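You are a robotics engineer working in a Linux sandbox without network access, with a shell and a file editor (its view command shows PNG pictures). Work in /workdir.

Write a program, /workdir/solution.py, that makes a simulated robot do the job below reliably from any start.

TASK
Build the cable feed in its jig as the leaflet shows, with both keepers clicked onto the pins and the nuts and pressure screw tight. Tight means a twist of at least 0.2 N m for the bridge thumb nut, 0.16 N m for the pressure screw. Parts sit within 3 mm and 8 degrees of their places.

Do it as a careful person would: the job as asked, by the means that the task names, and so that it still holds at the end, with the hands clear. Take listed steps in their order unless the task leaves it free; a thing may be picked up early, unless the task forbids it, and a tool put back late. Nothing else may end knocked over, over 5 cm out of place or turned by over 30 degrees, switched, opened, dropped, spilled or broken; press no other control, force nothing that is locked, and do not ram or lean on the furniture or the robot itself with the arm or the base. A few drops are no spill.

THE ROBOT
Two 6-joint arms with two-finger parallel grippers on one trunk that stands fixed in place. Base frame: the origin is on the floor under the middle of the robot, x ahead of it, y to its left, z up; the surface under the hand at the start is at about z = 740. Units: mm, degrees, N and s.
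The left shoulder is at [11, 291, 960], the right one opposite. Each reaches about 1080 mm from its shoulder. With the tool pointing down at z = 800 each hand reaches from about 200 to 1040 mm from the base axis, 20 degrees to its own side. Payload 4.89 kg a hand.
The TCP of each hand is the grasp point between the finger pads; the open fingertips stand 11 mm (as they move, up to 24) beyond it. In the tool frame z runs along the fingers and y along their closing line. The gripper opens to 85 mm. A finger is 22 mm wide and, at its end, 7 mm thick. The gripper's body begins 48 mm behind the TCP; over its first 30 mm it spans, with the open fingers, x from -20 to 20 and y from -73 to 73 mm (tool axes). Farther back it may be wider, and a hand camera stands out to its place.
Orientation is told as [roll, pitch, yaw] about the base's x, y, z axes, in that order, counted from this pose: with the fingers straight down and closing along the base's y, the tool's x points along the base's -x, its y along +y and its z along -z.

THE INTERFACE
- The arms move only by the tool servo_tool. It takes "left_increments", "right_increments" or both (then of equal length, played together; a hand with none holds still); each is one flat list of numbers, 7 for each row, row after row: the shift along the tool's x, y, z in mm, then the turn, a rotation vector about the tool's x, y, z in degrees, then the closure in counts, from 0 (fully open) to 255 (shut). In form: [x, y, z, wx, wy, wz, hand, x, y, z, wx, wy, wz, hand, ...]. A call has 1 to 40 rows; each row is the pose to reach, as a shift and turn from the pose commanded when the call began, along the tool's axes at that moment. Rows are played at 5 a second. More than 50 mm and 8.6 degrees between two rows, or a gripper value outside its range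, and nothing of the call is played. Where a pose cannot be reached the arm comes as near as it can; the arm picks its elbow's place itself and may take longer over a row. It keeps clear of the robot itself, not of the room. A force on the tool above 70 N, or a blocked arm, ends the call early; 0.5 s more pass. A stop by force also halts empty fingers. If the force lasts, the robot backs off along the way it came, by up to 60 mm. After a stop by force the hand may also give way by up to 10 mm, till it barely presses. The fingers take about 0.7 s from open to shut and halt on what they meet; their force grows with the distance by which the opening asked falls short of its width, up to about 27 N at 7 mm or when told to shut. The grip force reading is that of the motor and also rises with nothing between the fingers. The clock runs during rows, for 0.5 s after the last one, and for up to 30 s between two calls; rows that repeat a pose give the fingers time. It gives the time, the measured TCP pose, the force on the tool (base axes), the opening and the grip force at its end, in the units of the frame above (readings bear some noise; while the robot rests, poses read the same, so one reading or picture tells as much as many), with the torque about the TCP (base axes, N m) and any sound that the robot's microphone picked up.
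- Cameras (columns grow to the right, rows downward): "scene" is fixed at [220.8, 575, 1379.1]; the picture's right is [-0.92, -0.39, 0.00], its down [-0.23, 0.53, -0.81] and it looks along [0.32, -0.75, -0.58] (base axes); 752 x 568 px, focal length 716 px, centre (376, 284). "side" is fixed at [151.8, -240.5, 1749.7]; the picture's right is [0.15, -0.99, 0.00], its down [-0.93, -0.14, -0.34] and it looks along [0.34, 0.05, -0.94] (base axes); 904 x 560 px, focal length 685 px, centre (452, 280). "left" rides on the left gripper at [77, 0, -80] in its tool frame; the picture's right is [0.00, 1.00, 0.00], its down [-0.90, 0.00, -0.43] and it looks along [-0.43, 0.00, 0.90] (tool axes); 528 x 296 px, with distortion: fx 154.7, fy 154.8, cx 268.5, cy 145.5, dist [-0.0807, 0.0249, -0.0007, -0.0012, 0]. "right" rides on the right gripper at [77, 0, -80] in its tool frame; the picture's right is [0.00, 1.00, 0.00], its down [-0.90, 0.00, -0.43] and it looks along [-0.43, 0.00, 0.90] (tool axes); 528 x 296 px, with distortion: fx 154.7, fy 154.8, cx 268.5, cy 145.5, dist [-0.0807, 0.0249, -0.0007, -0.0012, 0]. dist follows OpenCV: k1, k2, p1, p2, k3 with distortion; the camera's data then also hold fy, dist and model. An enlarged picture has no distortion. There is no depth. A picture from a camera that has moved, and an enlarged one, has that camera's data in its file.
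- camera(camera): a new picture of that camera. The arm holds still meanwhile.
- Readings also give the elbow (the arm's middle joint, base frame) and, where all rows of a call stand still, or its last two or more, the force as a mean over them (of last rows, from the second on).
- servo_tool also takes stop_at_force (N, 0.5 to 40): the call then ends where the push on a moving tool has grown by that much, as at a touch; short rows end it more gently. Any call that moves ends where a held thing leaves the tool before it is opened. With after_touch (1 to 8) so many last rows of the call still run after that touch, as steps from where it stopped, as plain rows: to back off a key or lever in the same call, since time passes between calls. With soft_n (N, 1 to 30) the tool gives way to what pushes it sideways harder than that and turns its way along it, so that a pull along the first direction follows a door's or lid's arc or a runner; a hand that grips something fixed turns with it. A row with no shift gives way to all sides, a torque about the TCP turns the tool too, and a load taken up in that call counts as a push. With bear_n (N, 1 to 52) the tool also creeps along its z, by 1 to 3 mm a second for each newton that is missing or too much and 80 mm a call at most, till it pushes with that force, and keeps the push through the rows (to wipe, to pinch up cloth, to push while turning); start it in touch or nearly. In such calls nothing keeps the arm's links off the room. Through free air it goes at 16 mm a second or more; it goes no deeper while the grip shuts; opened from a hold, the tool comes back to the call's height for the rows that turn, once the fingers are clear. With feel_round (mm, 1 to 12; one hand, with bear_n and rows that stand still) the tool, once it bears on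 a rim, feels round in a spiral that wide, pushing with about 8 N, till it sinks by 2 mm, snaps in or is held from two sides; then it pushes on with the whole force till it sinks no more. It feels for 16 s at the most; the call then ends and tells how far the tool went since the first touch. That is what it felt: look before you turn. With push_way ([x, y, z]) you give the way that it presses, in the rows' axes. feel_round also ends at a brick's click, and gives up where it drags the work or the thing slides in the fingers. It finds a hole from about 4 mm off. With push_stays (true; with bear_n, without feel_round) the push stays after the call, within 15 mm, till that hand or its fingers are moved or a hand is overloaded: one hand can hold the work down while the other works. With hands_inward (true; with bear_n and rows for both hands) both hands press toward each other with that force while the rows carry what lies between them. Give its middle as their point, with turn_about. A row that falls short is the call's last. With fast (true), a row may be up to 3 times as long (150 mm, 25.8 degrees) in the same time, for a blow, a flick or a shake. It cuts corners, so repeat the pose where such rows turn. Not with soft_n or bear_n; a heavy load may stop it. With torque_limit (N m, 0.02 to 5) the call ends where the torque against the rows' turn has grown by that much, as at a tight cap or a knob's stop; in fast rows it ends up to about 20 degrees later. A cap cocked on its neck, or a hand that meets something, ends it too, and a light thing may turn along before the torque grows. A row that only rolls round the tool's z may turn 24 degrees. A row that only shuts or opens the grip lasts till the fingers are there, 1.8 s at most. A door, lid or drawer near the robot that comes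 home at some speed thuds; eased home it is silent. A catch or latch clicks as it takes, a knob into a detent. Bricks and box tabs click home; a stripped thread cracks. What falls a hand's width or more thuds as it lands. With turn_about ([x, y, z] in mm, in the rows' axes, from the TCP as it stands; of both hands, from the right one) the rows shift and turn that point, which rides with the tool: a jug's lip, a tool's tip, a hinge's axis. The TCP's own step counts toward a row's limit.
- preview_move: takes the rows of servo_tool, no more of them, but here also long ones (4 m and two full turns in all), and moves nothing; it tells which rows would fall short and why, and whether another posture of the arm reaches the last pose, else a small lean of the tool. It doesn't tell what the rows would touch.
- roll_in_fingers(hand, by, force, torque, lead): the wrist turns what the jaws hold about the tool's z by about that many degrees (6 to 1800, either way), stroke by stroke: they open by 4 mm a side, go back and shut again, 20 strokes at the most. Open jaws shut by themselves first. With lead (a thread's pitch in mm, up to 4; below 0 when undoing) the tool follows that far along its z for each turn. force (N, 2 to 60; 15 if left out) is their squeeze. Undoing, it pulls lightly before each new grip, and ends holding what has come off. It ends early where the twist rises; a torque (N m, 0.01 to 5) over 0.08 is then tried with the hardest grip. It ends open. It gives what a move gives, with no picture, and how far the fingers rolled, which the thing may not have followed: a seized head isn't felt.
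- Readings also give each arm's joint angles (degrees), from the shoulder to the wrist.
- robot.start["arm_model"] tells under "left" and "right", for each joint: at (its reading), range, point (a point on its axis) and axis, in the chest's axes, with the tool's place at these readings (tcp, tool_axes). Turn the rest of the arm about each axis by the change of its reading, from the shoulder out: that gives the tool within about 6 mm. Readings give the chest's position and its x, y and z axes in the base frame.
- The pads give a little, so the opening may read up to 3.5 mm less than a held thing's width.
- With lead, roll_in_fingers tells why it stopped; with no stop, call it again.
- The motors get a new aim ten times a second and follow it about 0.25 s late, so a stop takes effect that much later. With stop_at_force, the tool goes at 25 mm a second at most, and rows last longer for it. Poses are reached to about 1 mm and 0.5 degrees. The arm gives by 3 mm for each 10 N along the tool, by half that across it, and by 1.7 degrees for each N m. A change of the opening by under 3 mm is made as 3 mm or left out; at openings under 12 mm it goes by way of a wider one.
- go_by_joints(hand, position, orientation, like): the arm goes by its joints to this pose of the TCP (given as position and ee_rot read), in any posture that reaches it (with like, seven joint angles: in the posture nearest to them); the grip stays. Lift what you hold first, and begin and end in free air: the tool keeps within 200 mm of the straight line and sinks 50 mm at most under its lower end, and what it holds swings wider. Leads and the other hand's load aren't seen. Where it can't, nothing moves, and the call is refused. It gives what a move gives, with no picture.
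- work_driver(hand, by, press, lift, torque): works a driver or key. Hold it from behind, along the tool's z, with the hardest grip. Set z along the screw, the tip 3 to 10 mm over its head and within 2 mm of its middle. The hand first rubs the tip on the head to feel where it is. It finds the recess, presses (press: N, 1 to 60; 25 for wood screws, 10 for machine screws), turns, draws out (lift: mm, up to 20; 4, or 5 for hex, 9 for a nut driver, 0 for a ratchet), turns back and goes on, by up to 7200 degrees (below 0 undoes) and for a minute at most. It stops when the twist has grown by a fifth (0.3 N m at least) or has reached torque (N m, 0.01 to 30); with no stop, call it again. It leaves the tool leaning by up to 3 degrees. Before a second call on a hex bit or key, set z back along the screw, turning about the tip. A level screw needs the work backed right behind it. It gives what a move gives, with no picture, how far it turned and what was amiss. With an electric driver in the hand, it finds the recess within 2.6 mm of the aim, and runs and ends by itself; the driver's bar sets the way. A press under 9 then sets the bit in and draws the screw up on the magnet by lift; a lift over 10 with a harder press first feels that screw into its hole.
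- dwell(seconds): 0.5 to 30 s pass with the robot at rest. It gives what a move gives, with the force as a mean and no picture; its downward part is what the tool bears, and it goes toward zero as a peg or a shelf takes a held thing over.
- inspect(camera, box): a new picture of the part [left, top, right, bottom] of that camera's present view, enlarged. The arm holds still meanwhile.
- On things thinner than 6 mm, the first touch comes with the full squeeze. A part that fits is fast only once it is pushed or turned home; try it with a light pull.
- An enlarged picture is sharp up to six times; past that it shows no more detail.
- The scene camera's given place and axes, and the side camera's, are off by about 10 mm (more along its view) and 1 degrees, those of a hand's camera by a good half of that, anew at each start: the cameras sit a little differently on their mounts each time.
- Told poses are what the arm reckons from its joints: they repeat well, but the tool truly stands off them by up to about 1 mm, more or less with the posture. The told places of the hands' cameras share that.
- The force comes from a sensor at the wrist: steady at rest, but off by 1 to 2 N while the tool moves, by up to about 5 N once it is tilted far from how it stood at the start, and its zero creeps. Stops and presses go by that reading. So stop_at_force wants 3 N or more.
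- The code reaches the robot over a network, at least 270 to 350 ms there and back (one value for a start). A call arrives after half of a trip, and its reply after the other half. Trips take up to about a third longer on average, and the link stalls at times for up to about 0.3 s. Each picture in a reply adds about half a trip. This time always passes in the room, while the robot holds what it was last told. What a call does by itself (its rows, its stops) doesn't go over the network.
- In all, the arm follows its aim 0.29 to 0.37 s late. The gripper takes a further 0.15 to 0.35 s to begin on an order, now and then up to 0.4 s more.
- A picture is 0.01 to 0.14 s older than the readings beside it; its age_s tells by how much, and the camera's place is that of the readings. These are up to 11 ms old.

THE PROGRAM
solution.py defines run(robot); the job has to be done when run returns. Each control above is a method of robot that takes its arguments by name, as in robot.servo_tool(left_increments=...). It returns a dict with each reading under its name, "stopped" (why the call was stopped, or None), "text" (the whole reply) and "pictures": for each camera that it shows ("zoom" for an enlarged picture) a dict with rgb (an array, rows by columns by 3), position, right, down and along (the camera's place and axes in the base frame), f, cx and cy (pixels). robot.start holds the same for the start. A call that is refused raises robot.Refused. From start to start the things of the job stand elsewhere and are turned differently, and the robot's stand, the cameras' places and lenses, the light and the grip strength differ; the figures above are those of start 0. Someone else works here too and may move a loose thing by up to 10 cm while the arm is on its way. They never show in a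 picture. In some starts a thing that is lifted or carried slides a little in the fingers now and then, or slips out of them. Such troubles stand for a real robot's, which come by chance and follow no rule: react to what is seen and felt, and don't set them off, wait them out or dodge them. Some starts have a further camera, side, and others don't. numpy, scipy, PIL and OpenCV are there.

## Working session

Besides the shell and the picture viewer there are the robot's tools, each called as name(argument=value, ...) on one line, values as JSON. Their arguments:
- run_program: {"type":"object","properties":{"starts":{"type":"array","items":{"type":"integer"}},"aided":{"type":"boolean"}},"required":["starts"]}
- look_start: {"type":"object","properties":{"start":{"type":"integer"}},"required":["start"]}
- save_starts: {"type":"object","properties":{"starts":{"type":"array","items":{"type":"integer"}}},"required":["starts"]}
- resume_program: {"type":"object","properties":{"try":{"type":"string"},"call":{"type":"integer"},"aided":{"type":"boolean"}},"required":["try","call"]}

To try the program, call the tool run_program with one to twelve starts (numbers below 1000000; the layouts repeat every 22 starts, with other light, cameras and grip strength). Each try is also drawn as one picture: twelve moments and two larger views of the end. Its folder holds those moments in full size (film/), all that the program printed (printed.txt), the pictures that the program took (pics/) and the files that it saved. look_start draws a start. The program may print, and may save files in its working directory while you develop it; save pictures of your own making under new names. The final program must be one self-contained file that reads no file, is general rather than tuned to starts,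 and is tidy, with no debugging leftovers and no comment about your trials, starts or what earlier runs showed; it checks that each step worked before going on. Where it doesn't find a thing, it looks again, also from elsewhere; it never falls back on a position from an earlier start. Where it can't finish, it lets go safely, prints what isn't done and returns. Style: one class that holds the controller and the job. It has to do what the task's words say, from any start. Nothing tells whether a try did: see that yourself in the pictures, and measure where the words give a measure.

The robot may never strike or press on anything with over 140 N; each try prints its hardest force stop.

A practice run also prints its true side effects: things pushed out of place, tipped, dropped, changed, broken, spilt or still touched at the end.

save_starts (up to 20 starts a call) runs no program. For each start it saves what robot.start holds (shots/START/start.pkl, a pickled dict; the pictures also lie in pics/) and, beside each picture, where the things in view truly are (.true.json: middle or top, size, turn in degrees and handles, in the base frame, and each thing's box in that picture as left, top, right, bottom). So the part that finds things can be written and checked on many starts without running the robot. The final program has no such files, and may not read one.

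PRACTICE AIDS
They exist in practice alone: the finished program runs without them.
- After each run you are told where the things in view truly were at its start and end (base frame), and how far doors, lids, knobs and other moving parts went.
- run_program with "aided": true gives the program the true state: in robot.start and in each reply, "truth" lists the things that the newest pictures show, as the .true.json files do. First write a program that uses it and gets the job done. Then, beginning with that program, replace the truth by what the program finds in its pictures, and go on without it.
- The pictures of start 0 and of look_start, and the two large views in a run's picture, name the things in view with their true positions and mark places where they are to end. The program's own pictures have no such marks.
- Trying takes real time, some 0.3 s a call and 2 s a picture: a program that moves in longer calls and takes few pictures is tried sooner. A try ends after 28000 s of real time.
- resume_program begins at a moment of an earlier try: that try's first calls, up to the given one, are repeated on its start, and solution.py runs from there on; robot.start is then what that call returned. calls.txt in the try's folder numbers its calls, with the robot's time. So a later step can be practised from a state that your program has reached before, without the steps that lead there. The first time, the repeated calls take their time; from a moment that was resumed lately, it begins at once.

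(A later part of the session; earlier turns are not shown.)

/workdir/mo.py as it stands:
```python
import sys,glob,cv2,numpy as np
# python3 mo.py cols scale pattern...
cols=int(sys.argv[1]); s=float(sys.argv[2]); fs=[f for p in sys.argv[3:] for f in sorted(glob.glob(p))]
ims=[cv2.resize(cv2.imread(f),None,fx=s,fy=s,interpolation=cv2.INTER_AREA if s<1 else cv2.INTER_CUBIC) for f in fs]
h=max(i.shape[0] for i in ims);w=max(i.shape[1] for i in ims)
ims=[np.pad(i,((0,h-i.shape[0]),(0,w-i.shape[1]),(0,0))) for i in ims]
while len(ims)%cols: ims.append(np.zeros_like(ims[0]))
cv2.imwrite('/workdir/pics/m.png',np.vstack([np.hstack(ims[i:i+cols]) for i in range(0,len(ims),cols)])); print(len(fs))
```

run_program(starts=[49,63,53,59,48,44,56,51], aided=false)

```text
start 49: the program ran to its end; ended at 2170 s after 747 calls; force stops 0; side effects: none; picture: runs/019_start49/film.png
truly, at the start (base frame, mm): lower roller middle [774.0, 116.0, 775.0], turned 42.0 degrees; axle pin middle [674.0, 170.0, 770.0], turned -90.0 degrees; cable guide middle [720.0, 280.0, 774.0], turned -90.0 degrees; spring sleeve middle [537.0, -7.0, 784.0], turned -81.0 degrees; post bushing middle [589.0, -310.0, 752.0], turned 10.0 degrees; lower roller middle [812.0, 332.0, 750.0], turned -124.0 degrees; axle pin middle [674.0, 220.0, 770.0], turned -90.0 degrees; cable guide middle [720.0, 338.0, 774.0], turned -90.0 degrees; spring sleeve middle [725.0, -13.0, 784.0], turned -167.0 degrees; post bushing middle [556.0, -272.0, 769.0], turned 179.0 degrees; roller yoke middle [541.0, -138.0, 769.0], turned 87.0 degrees; top roller middle [589.0, 55.0, 775.0], turned -101.0 degrees; roller hood middle [687.0, -320.0, 750.0], turned -31.0 degrees; feed bridge middle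 [745.0, -140.0, 770.0], turned -90.0 degrees; pin keeper middle [650.0, 280.0, 776.0], turned -90.0 degrees; bridge thumb nut middle [604.0, -243.0, 765.0], turned 38.0 degrees
truly, at the end (base frame, mm): lower roller middle [661.0, 66.0, 787.0], turned 90.0 degrees; axle pin middle [659.0, 65.0, 788.0], turned -90.0 degrees; cable guide middle [678.0, 44.0, 803.0], turned -90.0 degrees; spring sleeve middle [660.0, -13.0, 794.0], turned -165.0 degrees; post bushing middle [660.0, -12.0, 835.0], turned -46.0 degrees; lower roller middle [661.0, 24.0, 787.0], turned -90.0 degrees; axle pin middle [659.0, 24.0, 788.0], turned -91.0 degrees; cable guide middle [642.0, 45.0, 803.0], turned -90.0 degrees; spring sleeve middle [661.0, 102.0, 794.0], turned -164.0 degrees; post bushing middle [661.0, 102.0, 835.0], turned -139.0 degrees; roller yoke middle [661.0, 45.0, 833.0], turned -90.0 degrees; top roller middle [661.0, 45.0, 831.0], turned 90.0 degrees; roller hood middle [660.0, 45.0, 847.0], turned -90.0 degrees; feed bridge middle [660.0, 45.0, 870.0], turned -90.0 degrees; pin keeper middle [689.0, 66.0, 799.0], turned -90.0 degrees; bridge thumb nut middle [660.0, -12.0, 881.0], turned -6.0 degrees

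start 63: the program ran to its end; ended at 1987 s after 710 calls; force stops 0; side effects: none; picture: runs/019_start63/film.png
truly, at the start (base frame, mm): lower roller middle [430.0, 108.0, 750.0], turned -119.0 degrees; axle pin middle [624.0, 170.0, 770.0], turned -90.0 degrees; cable guide middle [670.0, 280.0, 774.0], turned -90.0 degrees; spring sleeve middle [679.0, -242.0, 784.0], turned -45.0 degrees; post bushing middle [566.0, -117.0, 769.0], turned 30.0 degrees; lower roller middle [677.0, 118.0, 775.0], turned 60.0 degrees; axle pin middle [624.0, 220.0, 770.0], turned -90.0 degrees; cable guide middle [670.0, 338.0, 774.0], turned -90.0 degrees; spring sleeve middle [606.0, -51.0, 784.0], turned 149.0 degrees; post bushing middle [578.0, -298.0, 750.0], turned -6.0 degrees; roller yoke middle [507.0, -115.0, 769.0], turned -90.0 degrees; top roller middle [439.0, 320.0, 758.0], turned 45.0 degrees; roller hood middle [512.0, -230.0, 767.0], turned -179.0 degrees; feed bridge middle [695.0, -140.0, 770.0], turned -90.0 degrees; pin keeper middle [600.0, 280.0, 776.0], turned -90.0 degrees; bridge thumb nut middle [530.0, -16.0, 765.0], turned -65.0 degrees
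truly, at the end (base frame, mm): lower roller middle [611.0, 65.0, 787.0], turned 90.0 degrees; axle pin middle [609.0, 65.0, 788.0], turned -90.0 degrees; cable guide middle [628.0, 45.0, 803.0], turned -90.0 degrees; spring sleeve middle [610.0, -12.0, 794.0], turned -43.0 degrees; post bushing middle [611.0, 102.0, 835.0], turned 28.0 degrees; lower roller middle [611.0, 24.0, 787.0], turned -90.0 degrees; axle pin middle [609.0, 24.0, 788.0], turned -90.0 degrees; cable guide middle [592.0, 45.0, 803.0], turned -90.0 degrees; spring sleeve middle [610.0, 102.0, 794.0], turned 82.0 degrees; post bushing middle [610.0, -13.0, 835.0], turned 14.0 degrees; roller yoke middle [610.0, 44.0, 833.0], turned -90.0 degrees; top roller middle [610.0, 44.0, 831.0], turned -90.0 degrees; roller hood middle [610.0, 45.0, 847.0], turned 90.0 degrees; feed bridge middle [610.0, 45.0, 870.0], turned -90.0 degrees; pin keeper middle [639.0, 66.0, 799.0], turned -90.0 degrees; bridge thumb nut middle [611.0, 102.0, 881.0], turned -105.0 degrees

start 53: the program ran to its end; ended at 1979 s after 699 calls; force stops 0; side effects: none; picture: runs/019_start53/film.png
truly, at the start (base frame, mm): lower roller middle [291.0, 42.0, 758.0], turned -31.0 degrees; axle pin middle [524.0, 70.0, 770.0], turned -90.0 degrees; cable guide middle [570.0, 180.0, 774.0], turned -90.0 degrees; spring sleeve middle [535.0, -413.0, 767.0], turned 35.0 degrees; post bushing middle [516.0, -243.0, 769.0], turned -124.0 degrees; lower roller middle [663.0, 92.0, 750.0], turned 97.0 degrees; axle pin middle [524.0, 120.0, 770.0], turned -90.0 degrees; cable guide middle [570.0, 238.0, 774.0], turned -90.0 degrees; spring sleeve middle [496.0, -284.0, 784.0], turned 177.0 degrees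; post bushing middle [431.0, -419.0, 752.0], turned 130.0 degrees; roller yoke middle [391.0, -134.0, 769.0], turned -62.0 degrees; top roller middle [340.0, 138.0, 758.0], turned 31.0 degrees; roller hood middle [422.0, -323.0, 767.0], turned 100.0 degrees; feed bridge middle [595.0, -240.0, 770.0], turned -90.0 degrees; pin keeper middle [500.0, 180.0, 776.0], turned -90.0 degrees; bridge thumb nut middle [387.0, -237.0, 765.0], turned -127.0 degrees
truly, at the end (base frame, mm): lower roller middle [511.0, -34.0, 787.0], turned 90.0 degrees; axle pin middle [509.0, -34.0, 788.0], turned -90.0 degrees; cable guide middle [528.0, -55.0, 803.0], turned -90.0 degrees; spring sleeve middle [510.0, -111.0, 794.0], turned 41.0 degrees; post bushing middle [510.0, 2.0, 835.0], turned -119.0 degrees; lower roller middle [511.0, -76.0, 787.0], turned 90.0 degrees; axle pin middle [509.0, -76.0, 788.0], turned -90.0 degrees; cable guide middle [492.0, -54.0, 803.0], turned -90.0 degrees; spring sleeve middle [510.0, 3.0, 794.0], turned 164.0 degrees; post bushing middle [510.0, -111.0, 835.0], turned 130.0 degrees; roller yoke middle [511.0, -54.0, 833.0], turned -90.0 degrees; top roller middle [511.0, -55.0, 831.0], turned -90.0 degrees; roller hood middle [510.0, -54.0, 847.0], turned 90.0 degrees; feed bridge middle [510.0, -55.0, 870.0], turned -90.0 degrees; pin keeper middle [539.0, -34.0, 799.0], turned -90.0 degrees; bridge thumb nut middle [510.0, 2.0, 881.0], turned -164.0 degrees

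start 59: the program ran to its end; ended at 2074 s after 737 calls; force stops 0; side effects: none; picture: runs/019_start59/film.png
truly, at the start (base frame, mm): lower roller middle [287.0, -24.0, 758.0], turned -14.0 degrees; axle pin middle [474.0, 20.0, 770.0], turned -90.0 degrees; cable guide middle [520.0, 130.0, 774.0], turned -90.0 degrees; spring sleeve middle [608.0, -253.0, 750.0], turned 91.0 degrees; post bushing middle [547.0, -408.0, 769.0], turned -38.0 degrees; lower roller middle [339.0, 108.0, 775.0], turned -30.0 degrees; axle pin middle [474.0, 70.0, 770.0], turned -90.0 degrees; cable guide middle [520.0, 188.0, 774.0], turned -90.0 degrees; spring sleeve middle [558.0, -184.0, 784.0], turned 179.0 degrees; post bushing middle [503.0, -218.0, 769.0], turned 166.0 degrees; roller yoke middle [357.0, -265.0, 769.0], turned -90.0 degrees; top roller middle [314.0, 211.0, 775.0], turned -50.0 degrees; roller hood middle [385.0, -419.0, 767.0], turned 158.0 degrees; feed bridge middle [545.0, -290.0, 770.0], turned -90.0 degrees; pin keeper middle [450.0, 130.0, 776.0], turned -90.0 degrees; bridge thumb nut middle [427.0, -317.0, 765.0], turned 127.0 degrees
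truly, at the end (base frame, mm): lower roller middle [461.0, -84.0, 787.0], turned 90.0 degrees; axle pin middle [460.0, -84.0, 788.0], turned -90.0 degrees; cable guide middle [478.0, -105.0, 803.0], turned -90.0 degrees; spring sleeve middle [460.0, -162.0, 794.0], turned -135.0 degrees; post bushing middle [460.0, -161.0, 835.0], turned -41.0 degrees; lower roller middle [461.0, -126.0, 787.0], turned -90.0 degrees; axle pin middle [459.0, -125.0, 788.0], turned 90.0 degrees; cable guide middle [442.0, -104.0, 803.0], turned -90.0 degrees; spring sleeve middle [461.0, -48.0, 794.0], turned -176.0 degrees; post bushing middle [461.0, -47.0, 835.0], turned 170.0 degrees; roller yoke middle [460.0, -104.0, 833.0], turned -90.0 degrees; top roller middle [461.0, -104.0, 831.0], turned -90.0 degrees; roller hood middle [460.0, -104.0, 847.0], turned 89.0 degrees; feed bridge middle [460.0, -105.0, 870.0], turned -90.0 degrees; pin keeper middle [489.0, -84.0, 799.0], turned -90.0 degrees; bridge thumb nut middle [461.0, -48.0, 881.0], turned 28.0 degrees

start 48: the program ran to its end; ended at 2151 s after 755 calls; force stops 0; side effects: none; picture: runs/019_start48/film.png
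truly, at the start (base frame, mm): lower roller middle [421.0, 36.0, 775.0], turned -139.0 degrees; axle pin middle [524.0, 70.0, 770.0], turned -90.0 degrees; cable guide middle [570.0, 180.0, 774.0], turned -90.0 degrees; spring sleeve middle [613.0, -343.0, 784.0], turned -90.0 degrees; post bushing middle [681.0, -207.0, 752.0], turned -55.0 degrees; lower roller middle [376.0, 177.0, 775.0], turned 145.0 degrees; axle pin middle [524.0, 120.0, 770.0], turned -90.0 degrees; cable guide middle [570.0, 238.0, 774.0], turned -90.0 degrees; spring sleeve middle [568.0, -340.0, 784.0], turned -1.0 degrees; post bushing middle [591.0, -403.0, 752.0], turned -167.0 degrees; roller yoke middle [407.0, -215.0, 769.0], turned -90.0 degrees; top roller middle [322.0, 112.0, 758.0], turned 135.0 degrees; roller hood middle [423.0, -400.0, 762.0], turned -127.0 degrees; feed bridge middle [595.0, -240.0, 770.0], turned -90.0 degrees; pin keeper middle [500.0, 180.0, 776.0], turned -90.0 degrees; bridge thumb nut middle [463.0, -251.0, 765.0], turned -5.0 degrees
truly, at the end (base frame, mm): lower roller middle [511.0, -34.0, 787.0], turned -90.0 degrees; axle pin middle [510.0, -34.0, 788.0], turned -90.0 degrees; cable guide middle [528.0, -55.0, 803.0], turned -90.0 degrees; spring sleeve middle [510.0, -112.0, 794.0], turned -84.0 degrees; post bushing middle [511.0, 2.0, 835.0], turned 139.0 degrees; lower roller middle [511.0, -76.0, 787.0], turned 90.0 degrees; axle pin middle [509.0, -76.0, 788.0], turned -90.0 degrees; cable guide middle [492.0, -55.0, 803.0], turned -90.0 degrees; spring sleeve middle [511.0, 2.0, 794.0], turned 3.0 degrees; post bushing middle [510.0, -112.0, 835.0], turned 129.0 degrees; roller yoke middle [510.0, -55.0, 833.0], turned -90.0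 degrees; top roller middle [511.0, -54.0, 831.0], turned 90.0 degrees; roller hood middle [510.0, -55.0, 847.0], turned 90.0 degrees; feed bridge middle [510.0, -55.0, 870.0], turned -90.0 degrees; pin keeper middle [539.0, -34.0, 799.0], turned -90.0 degrees; bridge thumb nut middle [510.0, -112.0, 881.0], turned -75.0 degrees

start 44: the program ran to its end; ended at 1909 s after 644 calls; force stops 0; side effects: none; picture: runs/019_start44/film.png
truly, at the start (base frame, mm): lower roller middle [658.0, 68.0, 775.0], turned 141.0 degrees; axle pin middle [574.0, 20.0, 770.0], turned -90.0 degrees; cable guide middle [620.0, 130.0, 774.0], turned -90.0 degrees; spring sleeve middle [649.0, -160.0, 784.0], turned 122.0 degrees; post bushing middle [573.0, -350.0, 769.0], turned -21.0 degrees; lower roller middle [379.0, 129.0, 758.0], turned 63.0 degrees; axle pin middle [574.0, 70.0, 770.0], turned -90.0 degrees; cable guide middle [620.0, 188.0, 774.0], turned -90.0 degrees; spring sleeve middle [566.0, -208.0, 784.0], turned 31.0 degrees; post bushing middle [733.0, -312.0, 752.0], turned 82.0 degrees; roller yoke middle [432.0, -225.0, 769.0], turned 117.0 degrees; top roller middle [661.0, -27.0, 775.0], turned -2.0 degrees; roller hood middle [458.0, -451.0, 762.0], turned -65.0 degrees; feed bridge middle [645.0, -290.0, 770.0], turned -90.0 degrees; pin keeper middle [550.0, 130.0, 776.0], turned -90.0 degrees; bridge thumb nut middle [609.0, -434.0, 765.0], turned -94.0 degrees
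truly, at the end (base frame, mm): lower roller middle [561.0, -84.0, 787.0], turned -90.0 degrees; axle pin middle [559.0, -84.0, 788.0], turned -90.0 degrees; cable guide middle [578.0, -105.0, 803.0], turned -90.0 degrees; spring sleeve middle [560.0, -48.0, 794.0], turned 121.0 degrees; post bushing middle [560.0, -162.0, 835.0], turned -28.0 degrees; lower roller middle [561.0, -126.0, 787.0], turned -91.0 degrees; axle pin middle [559.0, -126.0, 788.0], turned -91.0 degrees; cable guide middle [542.0, -105.0, 803.0], turned -90.0 degrees; spring sleeve middle [560.0, -162.0, 794.0], turned 81.0 degrees; post bushing middle [560.0, -48.0, 835.0], turned 95.0 degrees; roller yoke middle [560.0, -105.0, 833.0], turned 90.0 degrees; top roller middle [560.0, -105.0, 831.0], turned -90.0 degrees; roller hood middle [560.0, -104.0, 847.0], turned -90.0 degrees; feed bridge middle [560.0, -105.0, 870.0], turned -90.0 degrees; pin keeper middle [589.0, -84.0, 799.0], turned -90.0 degrees; bridge thumb nut middle [560.0, -48.0, 881.0], turned -22.0 degrees

start 56: the program ran to its end; ended at 2715 s after 921 calls; force stops 0; side effects: none; picture: runs/019_start56/film.png
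truly, at the start (base frame, mm): lower roller middle [534.0, 218.0, 775.0], turned -62.0 degrees; axle pin middle [674.0, 120.0, 770.0], turned -90.0 degrees; cable guide middle [720.0, 230.0, 774.0], turned -90.0 degrees; spring sleeve middle [665.0, -369.0, 767.0], turned 42.0 degrees; post bushing middle [719.0, -303.0, 769.0], turned -22.0 degrees; lower roller middle [485.0, 56.0, 758.0], turned -143.0 degrees; axle pin middle [674.0, 170.0, 770.0], turned -90.0 degrees; cable guide middle [720.0, 288.0, 774.0], turned -90.0 degrees; spring sleeve middle [596.0, -57.0, 784.0], turned -173.0 degrees; post bushing middle [746.0, -85.0, 769.0], turned -10.0 degrees; roller yoke middle [557.0, -165.0, 769.0], turned -90.0 degrees; top roller middle [470.0, 161.0, 758.0], turned -145.0 degrees; roller hood middle [591.0, -354.0, 761.0], turned -132.0 degrees; feed bridge middle [745.0, -190.0, 770.0], turned -90.0 degrees; pin keeper middle [650.0, 230.0, 776.0], turned -90.0 degrees; bridge thumb nut middle [626.0, -156.0, 765.0], turned -93.0 degrees
truly, at the end (base frame, mm): lower roller middle [659.0, -26.0, 787.0], turned -90.0 degrees; axle pin middle [660.0, 16.0, 788.0], turned -90.0 degrees; cable guide middle [643.0, -5.0, 803.0], turned -90.0 degrees; spring sleeve middle [661.0, 52.0, 794.0], turned 45.0 degrees; post bushing middle [660.0, -62.0, 835.0], turned -20.0 degrees; lower roller middle [661.0, 16.0, 787.0], turned -91.0 degrees; axle pin middle [659.0, -26.0, 788.0], turned -90.0 degrees; cable guide middle [678.0, -5.0, 803.0], turned 90.0 degrees; spring sleeve middle [660.0, -62.0, 794.0], turned -111.0 degrees; post bushing middle [661.0, 52.0, 835.0], turned -28.0 degrees; roller yoke middle [660.0, -5.0, 833.0], turned -90.0 degrees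; top roller middle [660.0, -6.0, 831.0], turned 89.0 degrees; roller hood middle [660.0, -5.0, 847.0], turned 89.0 degrees; feed bridge middle [660.0, -6.0, 870.0], turned -90.0 degrees; pin keeper middle [689.0, 16.0, 800.0], turned -92.0 degrees; bridge thumb nut middle [661.0, 52.0, 881.0], turned -94.0 degrees

start 51: the program ran to its end; ended at 1963 s after 658 calls; force stops 0; side effects: none; picture: runs/019_start51/film.png
truly, at the start (base frame, mm): lower roller middle [366.0, 246.0, 775.0], turned -111.0 degrees; axle pin middle [524.0, 170.0, 770.0], turned -90.0 degrees; cable guide middle [570.0, 280.0, 774.0], turned -90.0 degrees; spring sleeve middle [530.0, -178.0, 784.0], turned -121.0 degrees; post bushing middle [442.0, -221.0, 769.0], turned 78.0 degrees; lower roller middle [664.0, 189.0, 750.0], turned 134.0 degrees; axle pin middle [524.0, 220.0, 770.0], turned -90.0 degrees; cable guide middle [570.0, 338.0, 774.0], turned -90.0 degrees; spring sleeve middle [534.0, -108.0, 784.0], turned -134.0 degrees; post bushing middle [581.0, -32.0, 769.0], turned 143.0 degrees; roller yoke middle [404.0, -94.0, 769.0], turned -60.0 degrees; top roller middle [395.0, 63.0, 775.0], turned 166.0 degrees; roller hood middle [425.0, -320.0, 750.0], turned -135.0 degrees; feed bridge middle [595.0, -140.0, 770.0], turned -90.0 degrees; pin keeper middle [500.0, 280.0, 776.0], turned -90.0 degrees; bridge thumb nut middle [498.0, -319.0, 748.0], turned -179.0 degrees
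truly, at the end (base frame, mm): lower roller middle [511.0, 24.0, 787.0], turned 90.0 degrees; axle pin middle [510.0, 66.0, 788.0], turned -90.0 degrees; cable guide middle [528.0, 45.0, 803.0], turned -90.0 degrees; spring sleeve middle [510.0, -12.0, 794.0], turned -131.0 degrees; post bushing middle [510.0, -12.0, 835.0], turned 79.0 degrees; lower roller middle [511.0, 66.0, 787.0], turned -90.0 degrees; axle pin middle [509.0, 24.0, 788.0], turned -90.0 degrees; cable guide middle [492.0, 45.0, 803.0], turned -90.0 degrees; spring sleeve middle [510.0, 102.0, 794.0], turned -133.0 degrees; post bushing middle [510.0, 102.0, 835.0], turned -177.0 degrees; roller yoke middle [510.0, 46.0, 833.0], turned -90.0 degrees; top roller middle [510.0, 46.0, 831.0], turned 90.0 degrees; roller hood middle [510.0, 45.0, 847.0], turned 90.0 degrees; feed bridge middle [510.0, 45.0, 870.0], turned -90.0 degrees; pin keeper middle [539.0, 66.0, 798.0], turned -90.0 degrees; bridge thumb nut middle [510.0, -12.0, 881.0], turned 82.0 degrees
```

```bash
cd /workdir; for r in runs/019_*; do echo "## $r"; awk '/^=== step/{if(s!="")printf "%s:%d ",s,n; s=$3; n=0} /^insert/{n++} END{printf "%s:%d\n",s,n}' $r/log.txt; awk '/^=== step/{s=$3} /Trouble|SOUND|Error|glide missed|^set down|^meeting|^survey|torque asked/{print "  "s": "substr($0,1,($1=="rolled")?30:($1=="survey"?9:100))}' $r/log.txt | tr '\n' ';' | tr -s ' '; echo; done
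```

```text
## runs/019_start44
0:1 1:3 2:1 3:1 4:1 5:1 6:1 7:1 8:1 9:1 10:1 11:1 12:1 13:1 14:1 15:1 16:1 17:1 18:1
 : survey 0 ; 4: SOUND 197 heard: snap; 5: SOUND 228 heard: snap; 12: meeting 0 [-110. -78.48 247.65 67.5 0. 0. -90. ] [-110. 12.16 278.93 -67.5 ; 16: rolled [ 0.51 -0.18 1.8 ] 50.; 17: rolled [0.21 0.3 2.32] -102.1; 18: rolled [ 0.73 -0.37 3.46] 5.5;
## runs/019_start48
0:1 1:1 2:1 3:1 4:1 5:1 6:1 7:1 8:1 9:1 10:1 11:1 12:1 13:1 14:1 15:1 16:1 17:1 18:1
 : survey 0 ; 1: Trouble: the lower roller slipped out of the fingers.; 1: survey 0 ; 4: SOUND 226 heard: snap; 5: SOUND 257 heard: snap; 12: meeting 0 [-110. -79.83 242.61 82.5 -0. 0. -90. ] [-110. 14.98 251.39 -82.5 ; 13: Trouble: the post bushing slipped out of the fingers.; 13: survey 0 ; 13: meeting 0 [-110. -72.18 255.87 37.5 0. 0. 90. ] [-110. -5.25 307.71 -37.5 ; 16: Trouble: the fingers missed the thumb nut.; 16: survey 0 ; 16: rolled [0.43 0.39 1.09] 6.0654; 17: rolled [-0.31 0.15 -0.11] 0.4; 18: rolled [0.48 0.24 2.62] 3.2656;
## runs/019_start49
0:1 1:1 2:1 3:1 4:1 5:1 6:1 7:1 8:1 9:1 10:1 11:1 12:1 13:1 14:1 15:1 16:1 17:1 18:13
 : survey 0 ; 1: meeting 0 [-110. 74.14 254.14 -45. 0. 0. 105. ] [-110. 8.5 296.01 45. ; 2: set down [ 145. -330. -17.] [ 145. -330. 49.02 0. -0. 0. -90. ] [ 0. -0. 1.]; 2: set down [-65. 390. -17.] [-65. 390. 31.46 0. 0. 0. -90. ] [-0. -0. 1.] [-0.2 -0; 4: SOUND 238 heard: snap; 5: SOUND 269 heard: snap; 12: SOUND 470 heard: thud; 12: Trouble: the post bushing slipped out of the fingers.; 12: survey 0 ; 12: meeting 0 [-110. -72.18 255.87 37.5 0. 0. 90. ] [-110. -5.25 307.71 -37.5 ; 16: rolled [1.45 0.22 2.28] 60.310; 17: rolled [1.41 0.16 1.25] 9.8160; 18: rolled [ 1.13 -0.58 1.36] -43;
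## runs/019_start51
0:1 1:1 2:1 3:1 4:1 5:1 6:1 7:1 8:1 9:1 10:1 11:1 12:1 13:1 14:1 15:1 16:1 17:1 18:1
 : survey 0 ; 0: meeting 0 [-110. 74.14 254.14 -45. 0. 0. 105. ] [-110. 8.5 296.01 45. ; 2: set down [-65. 390. -17.] [-65. 390. 31.46 0. 0. 0. -90. ] [ 0. -0. 1.] [-0.05 0; 4: SOUND 222 heard: snap; 5: SOUND 253 heard: snap; 16: rolled [0.42 0.45 1.55] -2.364; 17: rolled [ 0.8 0.13 -0.92] 4.7; 18: rolled [-0.21 0.82 2.82] 62.;
## runs/019_start53
0:1 1:1 2:1 3:1 4:1 5:1 6:1 7:1 8:1 9:1 10:1 11:1 12:1 13:1 14:1 15:1 16:1 17:1 18:1
 : survey 0 ; 1: meeting 0 [-110. 74.14 254.14 -45. -0. 0. 75. ] [-110. 8.5 296.01 45. ; 2: set down [ 160. -405. -17.] [ 160. -405. 8.45 0. 0. 0. -90. ] [-0. 0. 1.]; 4: SOUND 222 heard: snap; 5: SOUND 253 heard: snap; 11: Trouble: the top roller cannot be passed on.; 11: set down [-65. 390. -17.] [-57.59 390. 21.35 0. 20.54 0. -0. ] [ 0.81 -0.29 0.5 ] [ 0; 11: meeting 0 [-110. 74.14 254.14 -45. 0. 0. -75. ] [-110. 11.25 298.76 45. ; 16: rolled [-1.13 0.24 -0.02] 1.7; 17: rolled [-0.47 -0.21 0. ] 2.2; 18: rolled [0.02 0.12 3.1 ] 2.3251;
## runs/019_start56
0:1 1:1 2:1 3:1 4:1 5:1 6:1 7:1 8:25 9:1 10:1 11:1 12:1 13:1 14:1 15:1 16:1 17:1 18:17
 : survey 0 ; 2: set down [ 100. -390. -17.] [ 100. -390. 49.02 0. -0. 0. 60. ] [-0. 0. 1.]; 4: SOUND 207 heard: snap; 5: SOUND 238 heard: snap; 8: Trouble: the cable guide is not in its place.; 8: survey 0 ; 8: glide missed [16.67 -0.55 99.82] [19.21 -0.59 97.87] clock: 850.4 | left_position: [676.1, -6.4, 857; 8: SOUND 396 heard: pop; 8: SOUND 397 heard: snap; 8: SOUND 399 heard: pop; 8: SOUND 403 heard: pop; 8: Trouble: the cable guide does not go in.; 9: survey 0 ; 9: meeting 0 [-110. 74.14 254.14 -45. 0. 0. 90. ] [-110. -7.13 304.59 45. ; 12: Trouble: the post bushing is not in its place.; 14: SOUND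 687 heard: thud; 14: Trouble: the roller hood slipped out of the fingers.; 14: survey 0 ; 14: meeting 0 [-110. -78.48 247.65 67.5 0. 0. -90. ] [-110. 9.02 247.16 -67.5 ; 16: rolled [ 0.75 -0.19 0.43] -51; 17: rolled [ 1.44 -0.42 1.99] -60; 18: Trouble: the pressure screw does not go in.; 18: glide missed [ 0.27 -3.67 179.66] [ -1.14 -1.03 179.21] clock: 2510.7 | left_position: [542.6, 74; 18: rolled [1.73 0.35 2.75] 3.6570;
## runs/019_start59
0:1 1:1 2:1 3:1 4:1 5:2 6:1 7:1 8:1 9:1 10:1 11:1 12:1 13:1 14:1 15:1 16:1 17:1 18:1
 : survey 0 ; 3: Trouble: the axle pin slipped out of the fingers.; 3: survey 0 ; 3: survey 0 ; 3: survey 1 ; 3: Trouble: the axle pin cannot be passed on.; 3: set down [-65. 405. -17.] [-65. 405. 9.18 0. 0. 0. 0. ] [-0. 0. 1.] [-0.09 -0; 3: Trouble: the axle pin cannot be passed on.; 3: set down [-65. 405. -17.] [ -62.4 416.39 10.46 -4.29 0.98 0. -102.86] [-0.08 -0. 1.; 4: SOUND 292 heard: snap; 5: SOUND 325 heard: snap; 7: meeting 0 [-110. -74.14 254.14 45. 0. 0. -90. ] [-110. 7.21 310. -45. ; 16: rolled [ 0.66 -0.08 0.54] 10.; 17: rolled [-0.09 0.33 1.15] -18; 18: rolled [0.03 0.32 4.7 ] 3.2253;
## runs/019_start63
0:1 1:1 2:1 3:1 4:2 5:4 6:1 7:1 8:1 9:1 10:1 11:1 12:1 13:1 14:1 15:1 16:1 17:1 18:1
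 : survey 0 ; 0: meeting 0 [-110. 74.14 254.14 -45. 0. 0. 105. ] [-110. 8.5 296.01 45. ; 4: SOUND 209 heard: snap; 5: SOUND 246 heard: snap; 13: set down [ -65. -375. -17.] [ -70.44 -381.75 11.96 13.8 4.43 0. 16.11] [-0. 0.97 ; 13: meeting 0 [-110. -72.18 255.87 37.5 -0. 0. -90. ] [-110. -6.77 309.7 -37.5 ; 16: Trouble: the thumb nut is no longer where it was.; 16: survey 0 ; 16: rolled [0.73 0.39 1.56] -1.319; 17: rolled [ 1.61 -0.03 0.19] 14.; 18: rolled [-0.14 0.5 4.1 ] 60.;
```

View /workdir/runs/019_start56/film.png

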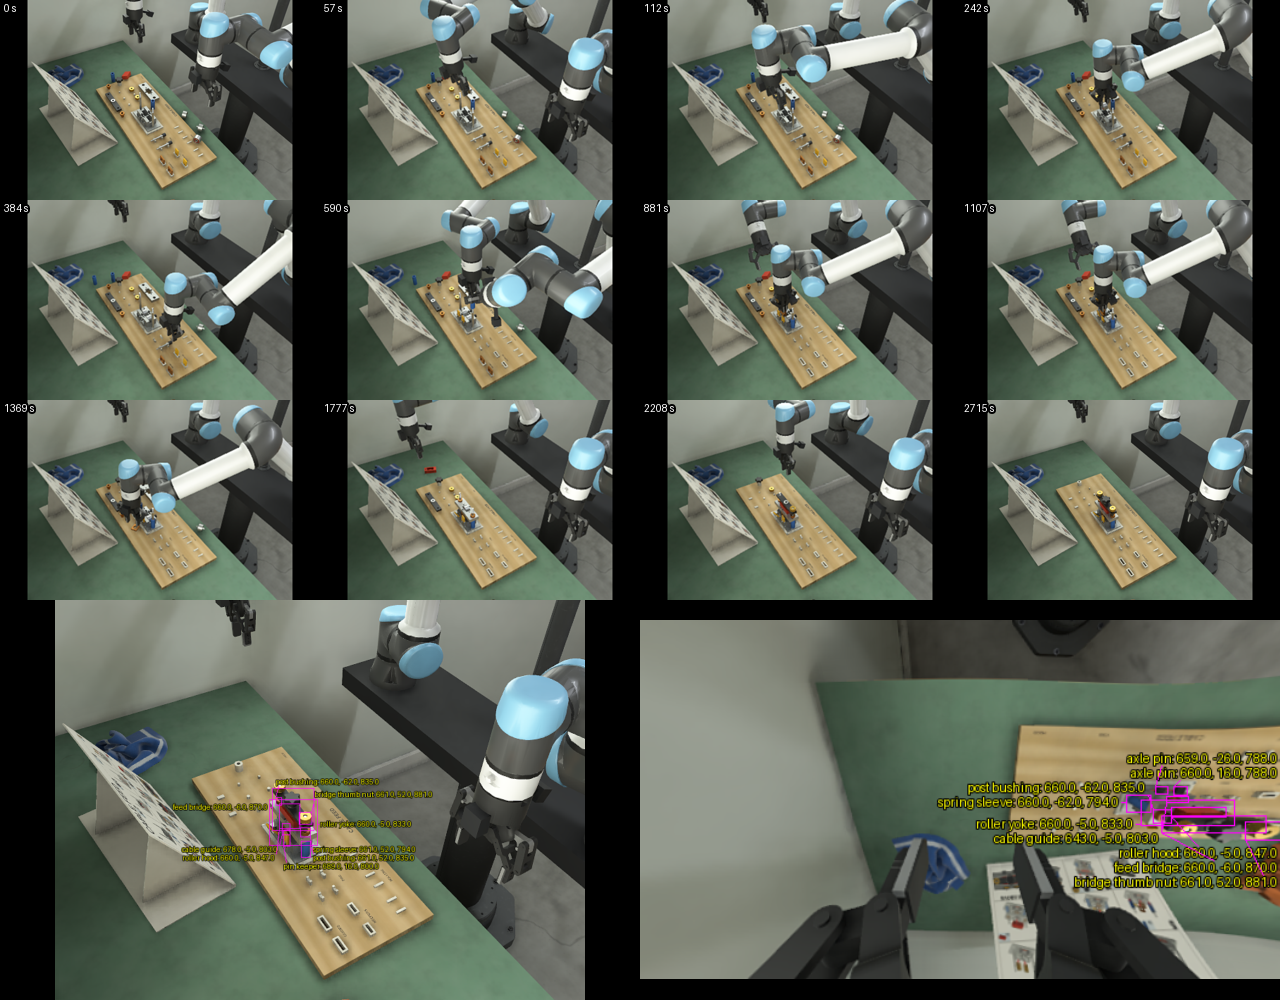

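```bash
cd /workdir && awk -v s="=== step 8 " 'index($0,"=== ")==1{f=index($0,s)==1} f' runs/019_start56/log.txt | grep -v "   fits" | cut -c1-230 | sed 's/the commanded pose.*//' | head -120
```

```text
=== step 8 cable guide call 307 clock 685.6 real 870
examine cable guide -> cable guide [ 60.32 235.42  17.  ] [0. 0. 1.] 1.04 0.79
plan left fit 1.5 19.7 [ 60.32 235.42  49.14   0.     0.     0.   -90.  ]
last look 0.98 0.73 [ 0.16 -0.54 -0.  ] [ 0.01 -0.01 -1.3 ]
  call 317 left {'stop_at_force': 7} at [ 60.56 234.81  48.7 ] off aim [ 0.08 -0.07 -0.44] F [0.2 0.  1.1] w 19.9 | 
clasp cable guide 5.7 5.9
twin [ 18.     0.    78.94   0.     0.     0.   -90.  ] room 1.1
watch [   5.7  -145.35  226.08   44.83   -3.92    0.     85.  ] [174, 152, 184, 162, 171, 147, 168, 143]
jig seen left 0.85 [ 0.13 -0.11 -0.02] [0.01 0.01 0.01]
jig seen right 0.76 [0.68 0.05 0.07] [0.   0.06 0.04]
in hand 0.51 [2.64 0.06 2.3 ] [-0.16 23.53  0.11]
  call 328 left {'stop_at_force': 7} at [18.27 11.74 88.62] off aim [0.1  0.54 1.71] F [-0.1  0.8  5.4] w 5.9 | 
insert [0. 0. 0.] [0.1  0.54 9.21] [-0.02 -0.13  0.05]
seated cable guide 0.36 0.19 [-0.11 -0.05 -0.3 ] [-0.45  1.54  0.55]
seated cable guide 0.3 0.24 [-1.67  1.84 19.55] [ 0.32 -0.69 -0.25]
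Trouble: the cable guide is not in its place.
seated cable guide 0.34 0.15 [-0.26  0.11  0.19] [0.02 1.43 0.23]
seated cable guide 0.25 0.25 [ 1.95  1.88 20.03] [0.28 0.01 0.15]
survey 0 [('bridge', [85, -185, 11], 1.0, 1.17), ('yoke', [-103, -159, 8], 1.0, 1.16), ('screw', [-3, -298, 35], 1.0, 1.07), ('hood', [-69, -349, 5], 1.0, 1.28), ('roller', [-189, 166, 3], 1.0, 0.92), ('nut', [-38, -222, 8], 1.0, 
examine cable guide -> cable guide [ 60.32 293.1   17.  ] [0. 0. 1.] 0.99 0.77
plan left fit 1.5 19.7 [ 60.32 293.1   49.14   0.     0.     0.   -90.  ]
last look 0.93 0.81 [-0.06 -0.16 -0.01] [ 0.01 -0.    0.06]
  call 367 left {'stop_at_force': 7} at [ 60.77 293.01  49.06] off aim [ 0.52  0.07 -0.07] F [-0.4  0.2  1.1] w 19.2 | 
clasp cable guide 5.7 5.9
twin [ 18.     0.    78.94   0.     0.     0.   -90.  ] room 1.1
watch [   4.2  -146.03  225.88   44.83   -3.92    0.     85.  ] [174, 152, 184, 162, 171, 147, 168, 143]
jig seen left 0.8 [ 0.48 -0.2  -0.06] [-0.    0.02  0.04]
jig seen right 0.76 [0.6  0.01 0.04] [-0.    0.04  0.04]
in hand 0.77 [-0.09 -0.66 -0.  ] [-0.09 -0.88  0.04]
glide missed [16.67 -0.55 99.82] [19.21 -0.59 97.87] clock: 850.4 | left_position: [676.1, -6.4, 857.3] | left_ee_rot: [-0.8, 0.7, -90.2] | left_wrist_force: [-9.5, 0.7, 6.7] | left_torque: [-0.02, 0.2, -0.02] | left_width: 5.9 | 
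  call 379 left {'stop_at_force': 7} at [18.57 -0.95 96.63] off aim [-0.64 -0.36 10.26] F [-7.2 -1.2  2.2] w 6.3 | stopped in row 4 (left hand): the force on the tool changed by as much as was asked; the c
  call 380 left {'bear_n': 6, 'push_way': [-0.018559110021629403, 0.009885233459213216, 0.9997788963539196], 'feel_round': 2.5} at [11.27 -0.65 96.22] off aim [-7.3  0.3 -0.4] F [ 0.4 -1.3  5.4] w 5.9 | 
insert [0. 0. 0.] [-8.04  0.04 17.35] [-0.01 -0.83 -0.1 ]
  call 383 left {'stop_at_force': 7} at [11.27 -0.35 95.62] off aim [-0.8   0.2   9.25] F [-0.8  0.6  2.5] w 5.9 | stopped in row 5 (left hand): the force on the tool changed by as much as was asked; the c
  call 384 left {'bear_n': 6, 'push_way': [-0.016813034793156698, 0.004651568703641866, 0.9998478308070883], 'feel_round': 2.5} at [13.37  2.15 96.02] off aim [2.1 2.5 0.4] F [-2.6 -1.7  7. ] w 5.9 | 
insert [-7.14  0.04  0.  ] [-6.04  2.94 17.35] [0.28 0.17 0.31]
  call 387 left {'stop_at_force': 7} at [10.67 -0.05 95.42] off aim [0.4  0.5  9.05] F [-0.2  0.1  1.4] w 5.9 | stopped in row 5 (left hand): the force on the tool changed by as much as was asked; the c
  call 388 left {'bear_n': 6, 'push_way': [-0.020300043182741728, 0.0029096291195928464, 0.9997896990393357], 'feel_round': 2.5} at [ 9.67  4.15 96.22] off aim [-1.   4.2  0.8] F [-2.7 -1.1  8.7] w 5.9 | 
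insert [-8.94  0.04  0.  ] [-9.44  4.44 17.45] [-0.01 -0.03  0.71]
  call 391 left {'stop_at_force': 7} at [11.07  0.85 95.92] off aim [-0.55  0.62  9.55] F [-1.3  0.6  2. ] w 5.9 | stopped in row 5 (left hand): the force on the tool changed by as much as was asked; the c
  call 392 left {'bear_n': 6, 'push_way': [-0.015065894603016354, 0.0011637044254276423, 0.9998858257880352], 'feel_round': 2.5} at [11.87  1.15 95.52] off aim [ 0.8  0.3 -0.4] F [-0.4 -2.2  6.6] w 5.9 | 
insert [-7.59  0.82  0.  ] [-7.34  2.14 16.85] [-0.02  0.17  2.81]
  call 395 left {'stop_at_force': 7} at [11.17 -0.95 96.12] off aim [0.45 0.38 9.75] F [0.  1.  2.3] w 5.9 | stopped in row 4 (left hand): the force on the tool changed by as much as was asked; the c
  SOUND 396 heard: pop
  call 396 left {'bear_n': 6, 'push_way': [-0.011574534442518138, -0.0005803059347412185, 0.9999328444437962], 'feel_round': 2.5} at [13.97 -0.05 95.92] off aim [ 2.8  0.9 -0.2] F [-1.7 -0.8  1.7] w 5.9 | stopped in row 3 (left ha
insert [-8.49 -0.74  0.  ] [-5.24  0.54 17.05] [0.08 0.37 0.22]
  SOUND 397 heard: snap
  call 398 left {'stop_at_force': 7} at [11.17  0.05 95.42] off aim [ 0.45 -0.18  9.05] F [-1.2  0.2  1.8] w 5.9 | stopped in row 6 (left hand): the force on the tool changed by as much as was asked; the c
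  SOUND 399 heard: pop
  call 399 left {'bear_n': 6, 'push_way': [-0.018555043846821634, 0.004654763547920875, 0.999817005018496], 'feel_round': 2.5} at [12.27  0.65 95.22] off aim [ 1.1  0.6 -0.2] F [-0.3 -0.8  5.8] w 5.9 | 
insert [-8.49  0.82  0.  ] [-7.54  1.44 16.35] [0.08 0.27 2.71]
  call 402 left {'stop_at_force': 7} at [11.77 -0.75 95.72] off aim [0.15 0.58 9.35] F [-0.2  0.8  1.7] w 5.9 | stopped in row 4 (left hand): the force on the tool changed by as much as was asked; the c
  SOUND 403 heard: pop
  call 403 left {'bear_n': 6, 'push_way': [-0.01855707303292003, 0.008142508336101013, 0.9997946462141349], 'feel_round': 2.5} at [14.37 -2.75 93.12] off aim [ 2.6 -2.  -2.6] F [-1.2  1.2  6.7] w 5.9 | 
insert [-7.59 -0.74  0.  ] [-4.94 -2.16 14.26] [-0.42  0.66  0.82]
  call 406 left {'stop_at_force': 7} at [14.07 -2.95 93.12] off aim [-0.2  -0.2   6.76] F [-0.6 -0.1  2.2] w 5.9 | stopped in row 5 (left hand): the force on the tool changed by as much as was asked; the c
  call 407 left {'bear_n': 6, 'push_way': [-0.015064880925079823, 0.008145259887798562, 0.9998533412976491], 'feel_round': 2.5} at [10.47 -5.85 92.92] off aim [-3.6 -2.9 -0.2] F [0.8 0.2 2.1] w 5.9 | stopped in row 3 (left hand): 
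insert [-4.94 -2.16  0.  ] [-8.74 -5.26 14.06] [-0.31 -1.24  0.49]
  call 409 left {'stop_at_force': 7} at [14.77 -2.95 93.02] off aim [-0.4  -0.2   6.66] F [-3.7  1.1  2.6] w 5.9 | stopped in row 5 (left hand): the force on the tool changed by as much as was asked; the c
  call 410 left {'bear_n': 6, 'push_way': [-0.018559110021629407, 0.022098795332701975, 0.9995835146099842], 'feel_round': 2.5} at [12.87 -7.65 92.43] off aim [-1.9 -4.7 -0.6] F [-5.4  4.1  8.5] w 5.9 | 
insert [-4.04 -2.16  0.  ] [-6.64 -7.06 13.66] [-1.21 -0.24  0.11]
  call 413 left {'stop_at_force': 7} at [12.97 -3.25 92.52] off aim [-0.4  -0.5   6.16] F [-1.5  0.1  1.9] w 5.9 | stopped in row 4 (left hand): the force on the tool changed by as much as was asked; the c
  call 414 left {'bear_n': 6, 'push_way': [-0.01506691023481976, 0.0029077129629997847, 0.9998822597792706], 'feel_round': 2.5} at [10.77 -3.35 92.52] off aim [-2.2 -0.1 -0. ] F [0.3 0.7 1.3] w 5.9 | stopped in row 3 (left hand): 
insert [-5.84 -2.16  0.  ] [-8.44 -2.76 13.65] [ 0.09 -1.13  0.79]
  call 416 left {'stop_at_force': 7} at [13.97 -2.75 92.52] off aim [-0.75 -0.78  6.16] F [-2.2 -1.4  2.3] w 5.9 | stopped in row 5 (left hand): the force on the tool changed by as much as was asked; the c
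  call 417 left {'bear_n': 6, 'push_way': [-0.01681507573915556, 0.013374370309703405, 0.999769163080511], 'feel_round': 2.5} at [12.67 -5.45 92.12] off aim [-1.3 -2.7 -0.4] F [-0.9  1.1  4.7] w 5.9 | 
insert [-4.49 -1.38  0.  ] [-7.04 -4.96 13.36] [-0.4  -0.74  2.  ]
  call 420 left {'stop_at_force': 7} at [12.87 -4.35 92.52] off aim [-0.95 -0.82  6.16] F [-0.7 -0.4  1.2] w 5.9 | stopped in row 4 (left hand): the force on the tool changed by as much as was asked; the c
  call 421 left {'bear_n': 6, 'push_way': [-0.008087094080126674, 0.004652137580628466, 0.9999564773155233], 'feel_round': 2.5} at [13.67 -3.35 92.12] off aim [ 0.8  1.  -0.4] F [-1.3 -0.2  1.8] w 5.9 | stopped in row 3 (left hand
insert [-5.39 -2.94  0.  ] [-5.54 -2.76 13.26] [-1.21 -0.44  0.41]
  call 423 left {'stop_at_force': 7} at [13.87 -2.55 92.42] off aim [ 0.05 -0.58  6.06] F [-1.4 -1.   2.5] w 5.9 | stopped in row 5 (left hand): the force on the tool changed by as much as was asked; the c
  call 424 left {'bear_n': 6, 'push_way': [-0.01856013143421065, -0.0005858907227388981, 0.9998275742612852], 'feel_round': 2.5} at [10.97 -4.25 92.02] off aim [-2.9 -1.7 -0.4] F [4.8 0.5 5.8] w 5.9 | 
insert [-5.39 -1.38  0.  ] [-8.24 -3.76 13.15] [-0.21 -1.23  0.29]
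  call 427 left {'stop_at_force': 7} at [12.77 -3.35 92.12] off aim [-1.95  0.18  5.76] F [ 0.1 -0.2  2. ] w 5.9 | stopped in row 4 (left hand): the force on the tool changed by as much as was asked; the c
  call 428 left {'bear_n': 6, 'push_way': [-0.022049046558714, 0.013374063289455784, 0.9996674316876494], 'feel_round': 2.5} at [15.17 -4.05 92.33] off aim [ 2.4 -0.7  0.2] F [-1.4  0.   1.7] w 5.9 | stopped in row 3 (left hand): 
insert [-4.49 -2.94  0.  ] [-4.04 -3.46 13.46] [0.38 1.37 0.14]
  call 430 left {'stop_at_force': 7} at [14.37 -2.35 92.72] off aim [-1.46 -0.5   6.36] F [-5.2 -1.5  2.4] w 5.9 | stopped in row 5 (left hand): the force on the tool changed by as much as was asked; the c
  call 431 left {'bear_n': 6, 'push_way': [-0.013321757333188014, 0.004652961119532281, 0.9999004354106343], 'feel_round': 2.5} at [11.67 -6.85 91.92] off aim [-2.7 -4.5 -0.8] F [ 0.9 -3.9  6.8] w 5.9 | 
insert [-3.38 -1.26  0.  ] [-7.64 -5.36 13.16] [-1.01 -1.44  0.6 ]
  call 434 left {'stop_at_force': 7} at [13.47 -1.35 93.32] off aim [-1.42 -0.29  6.95] F [-0.7 -0.9  1.4] w 5.9 | stopped in row 4 (left hand): the force on the tool changed by as much as was asked; the c
  call 435 left {'bear_n': 6, 'push_way': [-0.01332175733318801, 0.00814323664204981, 0.9998781018096894], 'feel_round': 2.5} at [12.27 -3.65 91.72] off aim [-1.2 -2.3 -1.6] F [ 0.  -0.6  1.2] w 5.9 | stopped in row 3 (left hand):
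insert [-4.33 -0.47  0.  ] [-6.94 -3.06 12.86] [-0.72  0.06  0.81]
  call 437 left {'stop_at_force': 7} at [13.47 -1.55 93.12] off aim [-0.18 -0.49  6.75] F [-2.3 -1.6  2.9] w 5.9 | stopped in row 4 (left hand): the force on the tool changed by as much as was asked; the c
  call 438 left {'bear_n': 6, 'push_way': [-0.015065894603016354, 0.004653950208591205, 0.9998756720549145], 'feel_round': 2.5} at [12.97 -6.65 91.93] off aim [-0.5 -5.1 -1.2] F [-1.6  2.2  5.5] w 5.9 | 
insert [-5.56 -0.47  0.  ] [-6.24 -6.06 13.06] [0.48 0.28 2.22]
  call 441 left {'stop_at_force': 7} at [12.87 -3.15 92.32] off aim [ 0.16 -1.3   5.96] F [ 0.3 -0.6  1.7] w 5.9 | stopped in row 5 (left hand): the force on the tool changed by as much as was asked; the c
  call 442 left {'bear_n': 6, 'push_way': [-0.01157758148334982, 0.002906758286564027, 0.9999287526435373], 'feel_round': 2.5} at [13.17 -8.45 91.83] off aim [ 0.3 -5.3 -0.5] F [2.1 0.9 7.5] w 5.9 | 
insert [-6.5  -1.26  0.  ] [-6.24 -7.66 12.96] [-0.32  0.46  1.22]
  call 445 left {'stop_at_force': 7} at [12.47 -3.35 92.02] off aim [-0.03 -0.29  5.66] F [ 0.1 -0.3  1.8] w 5.9 | stopped in row 4 (left hand): the force on the tool changed by as much as was asked; the c
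  call 446 left {'bear_n': 6, 'push_way': [-0.02204498068120977, 0.002909500129502952, 0.9997527462506727], 'feel_round': 2.5} at [12.77 -9.35 91.93] off aim [ 0.3 -6.  -0.1] F [ 4.2 -2.1  6.8] w 5.9 | 
insert [-6.71 -2.47  0.  ] [-6.64 -7.86 12.96] [-0.42  0.46  1.82]
  call 449 left {'stop_at_force': 7} at [12.47 -3.75 91.92] off aim [-0.64  0.38  5.56] F [ 0.2 -0.9  2.9] w 5.9 | stopped in row 4 (left hand): the force on the tool changed by as much as was asked; the c
  call 450 left {'bear_n': 6, 'push_way': [-0.02204802716512168, 0.009885606639078308, 0.9997080370185607], 'feel_round': 2.5} at [15.17 -5.45 91.93] off aim [ 2.7 -1.7  0. ] F [-0.6  0.   1.4] w 5.9 | stopped in row 3 (left hand)
insert [-6.1  -3.54  0.  ] [-4.04 -4.86 13.06] [-0.33  1.26  1.03]
  call 452 left {'stop_at_force': 7} at [13.47 -5.05 92.12] off aim [-0.8  -0.5   5.76] F [-0.5  0.   2. ] w 5.9 | stopped in row 5 (left hand): the force on the tool changed by as much as was asked; the c
  call 453 left {'bear_n': 6, 'push_way': [-0.016811001637619845, -0.0005814264414026203, 0.9998585160747661], 'feel_round': 2.5} at [10.97 -5.85 91.82] off aim [-2.5 -0.8 -0.3] F [0.2 0.3 1.4] w 5.9 | stopped in row 3 (left hand)
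insert [-4.94 -3.96  0.  ] [-8.24 -5.26 12.96] [ 0.49 -1.03  0.29]
  call 455 left {'stop_at_force': 7} at [14.47 -3.75 92.32] off aim [-0.96  0.38  5.96] F [-2.9  0.   3.5] w 5.9 | stopped in row 4 (left hand): the force on the tool changed by as much as was asked; the c
  call 456 left {'bear_n': 6, 'push_way': [-0.015069968822463623, 0.013374758806778655, 0.9997969853257963], 'feel_round': 2.5} at [11.57 -3.25 91.82] off aim [-2.9  0.5 -0.5] F [2.7 0.9 7.3] w 5.9 | 
insert [-3.78 -3.54  0.  ] [-7.54 -2.86 13.05] [-0.31 -1.23  0.29]
  call 459 left {'stop_at_force': 7} at [13.97 -3.55 92.32] off aim [-2.07 -0.49  5.96] F [-3.1 -0.4  3.4] w 5.9 | stopped in row 4 (left hand): the force on the tool changed by as much as was asked; the c
  call 460 left {'bear_n': 6, 'push_way': [-0.015069968822463626, 0.022099013420558648, 0.9996422008126348], 'feel_round': 2.5} at [11.27 -7.15 92.02] off aim [-2.7 -3.6 -0.3] F [7.9 0.3 5.7] w 5.9 | 
insert [-3.17 -2.47  0.  ] [-8.04 -6.56 13.26] [-0.81 -0.84  0.  ]
Trouble: the cable guide does not go in.
twin [17.29  0.41 78.93 -0.88 -0.09  0.   90.04] room 0.9
watch [   3.24 -146.33  218.29   44.83   -3.92    0.     85.  ] [154, 133, 179, 157, 170, 147, 169, 146]
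jig seen left 0.78 [0.18 0.33 0.08] [-0.   -0.07  0.02]
jig seen right 0.7 [0.5  0.39 0.12] [-0.01 -0.04  0.  ]
in hand 0.74 [-0.51 -0.34 -1.56] [-0.12 -0.55  0.08]
  call 470 left {'stop_at_force': 7} at [16.07  0.85 92.42] off aim [-0.91  0.34  7.44] F [-0.3  0.4  2.6] w 5.9 | stopped in row 6 (left hand): the force on the tool changed by as much as was asked; the c
  call 471 left {'bear_n': 6, 'push_way': [-0.02332662297460757, -0.0029060424227871674, 0.9997236736108823], 'feel_round': 2.5} at [18.67  2.14 86.12] off aim [ 2.6  1.3 -6.3] F [ 0.3 -0.1  2.2] w 5.9 | stopped in row 3 (left han
insert [0. 0. 0.] [1.7  1.64 8.64] [-0.11  0.35 -0.06]
seated cable guide 0.81 0.73 [ 0.32  0.7  -0.89] [-0.4   0.11  0.16]
seated cable guide 0.81 0.73 [ 0.33  0.77 -0.91] [-0.17  0.1   0.23]
```

```bash
cd /workdir/runs/019_start56 && ls s*_08_* | tr '\n' ' '; python3 ../../mo.py 3 0.8 's*_08_sight_load*' 's*_08_check_seat*'
```

```text
s101_08_grasp_8.jpg s102_08_sight_jig_9.jpg s103_08_sight_jig_0.jpg s104_08_sight_load_1.jpg s105_08_sight_load_2.jpg s106_08_check_seat_3.jpg s107_08_check_seat_4.jpg s108_08_check_seat_5.jpg s109_08_check_seat_6.jpg s120_08_grasp_7.jpg s121_08_sight_jig_8.jpg s122_08_sight_jig_9.jpg s123_08_sight_load_0.jpg s124_08_sight_load_1.jpg s125_08_sight_jig_2.jpg s126_08_sight_jig_3.jpg s127_08_sight_load_4.jpg s128_08_sight_load_5.jpg s129_08_check_seat_6.jpg s130_08_check_seat_7.jpg 12
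```

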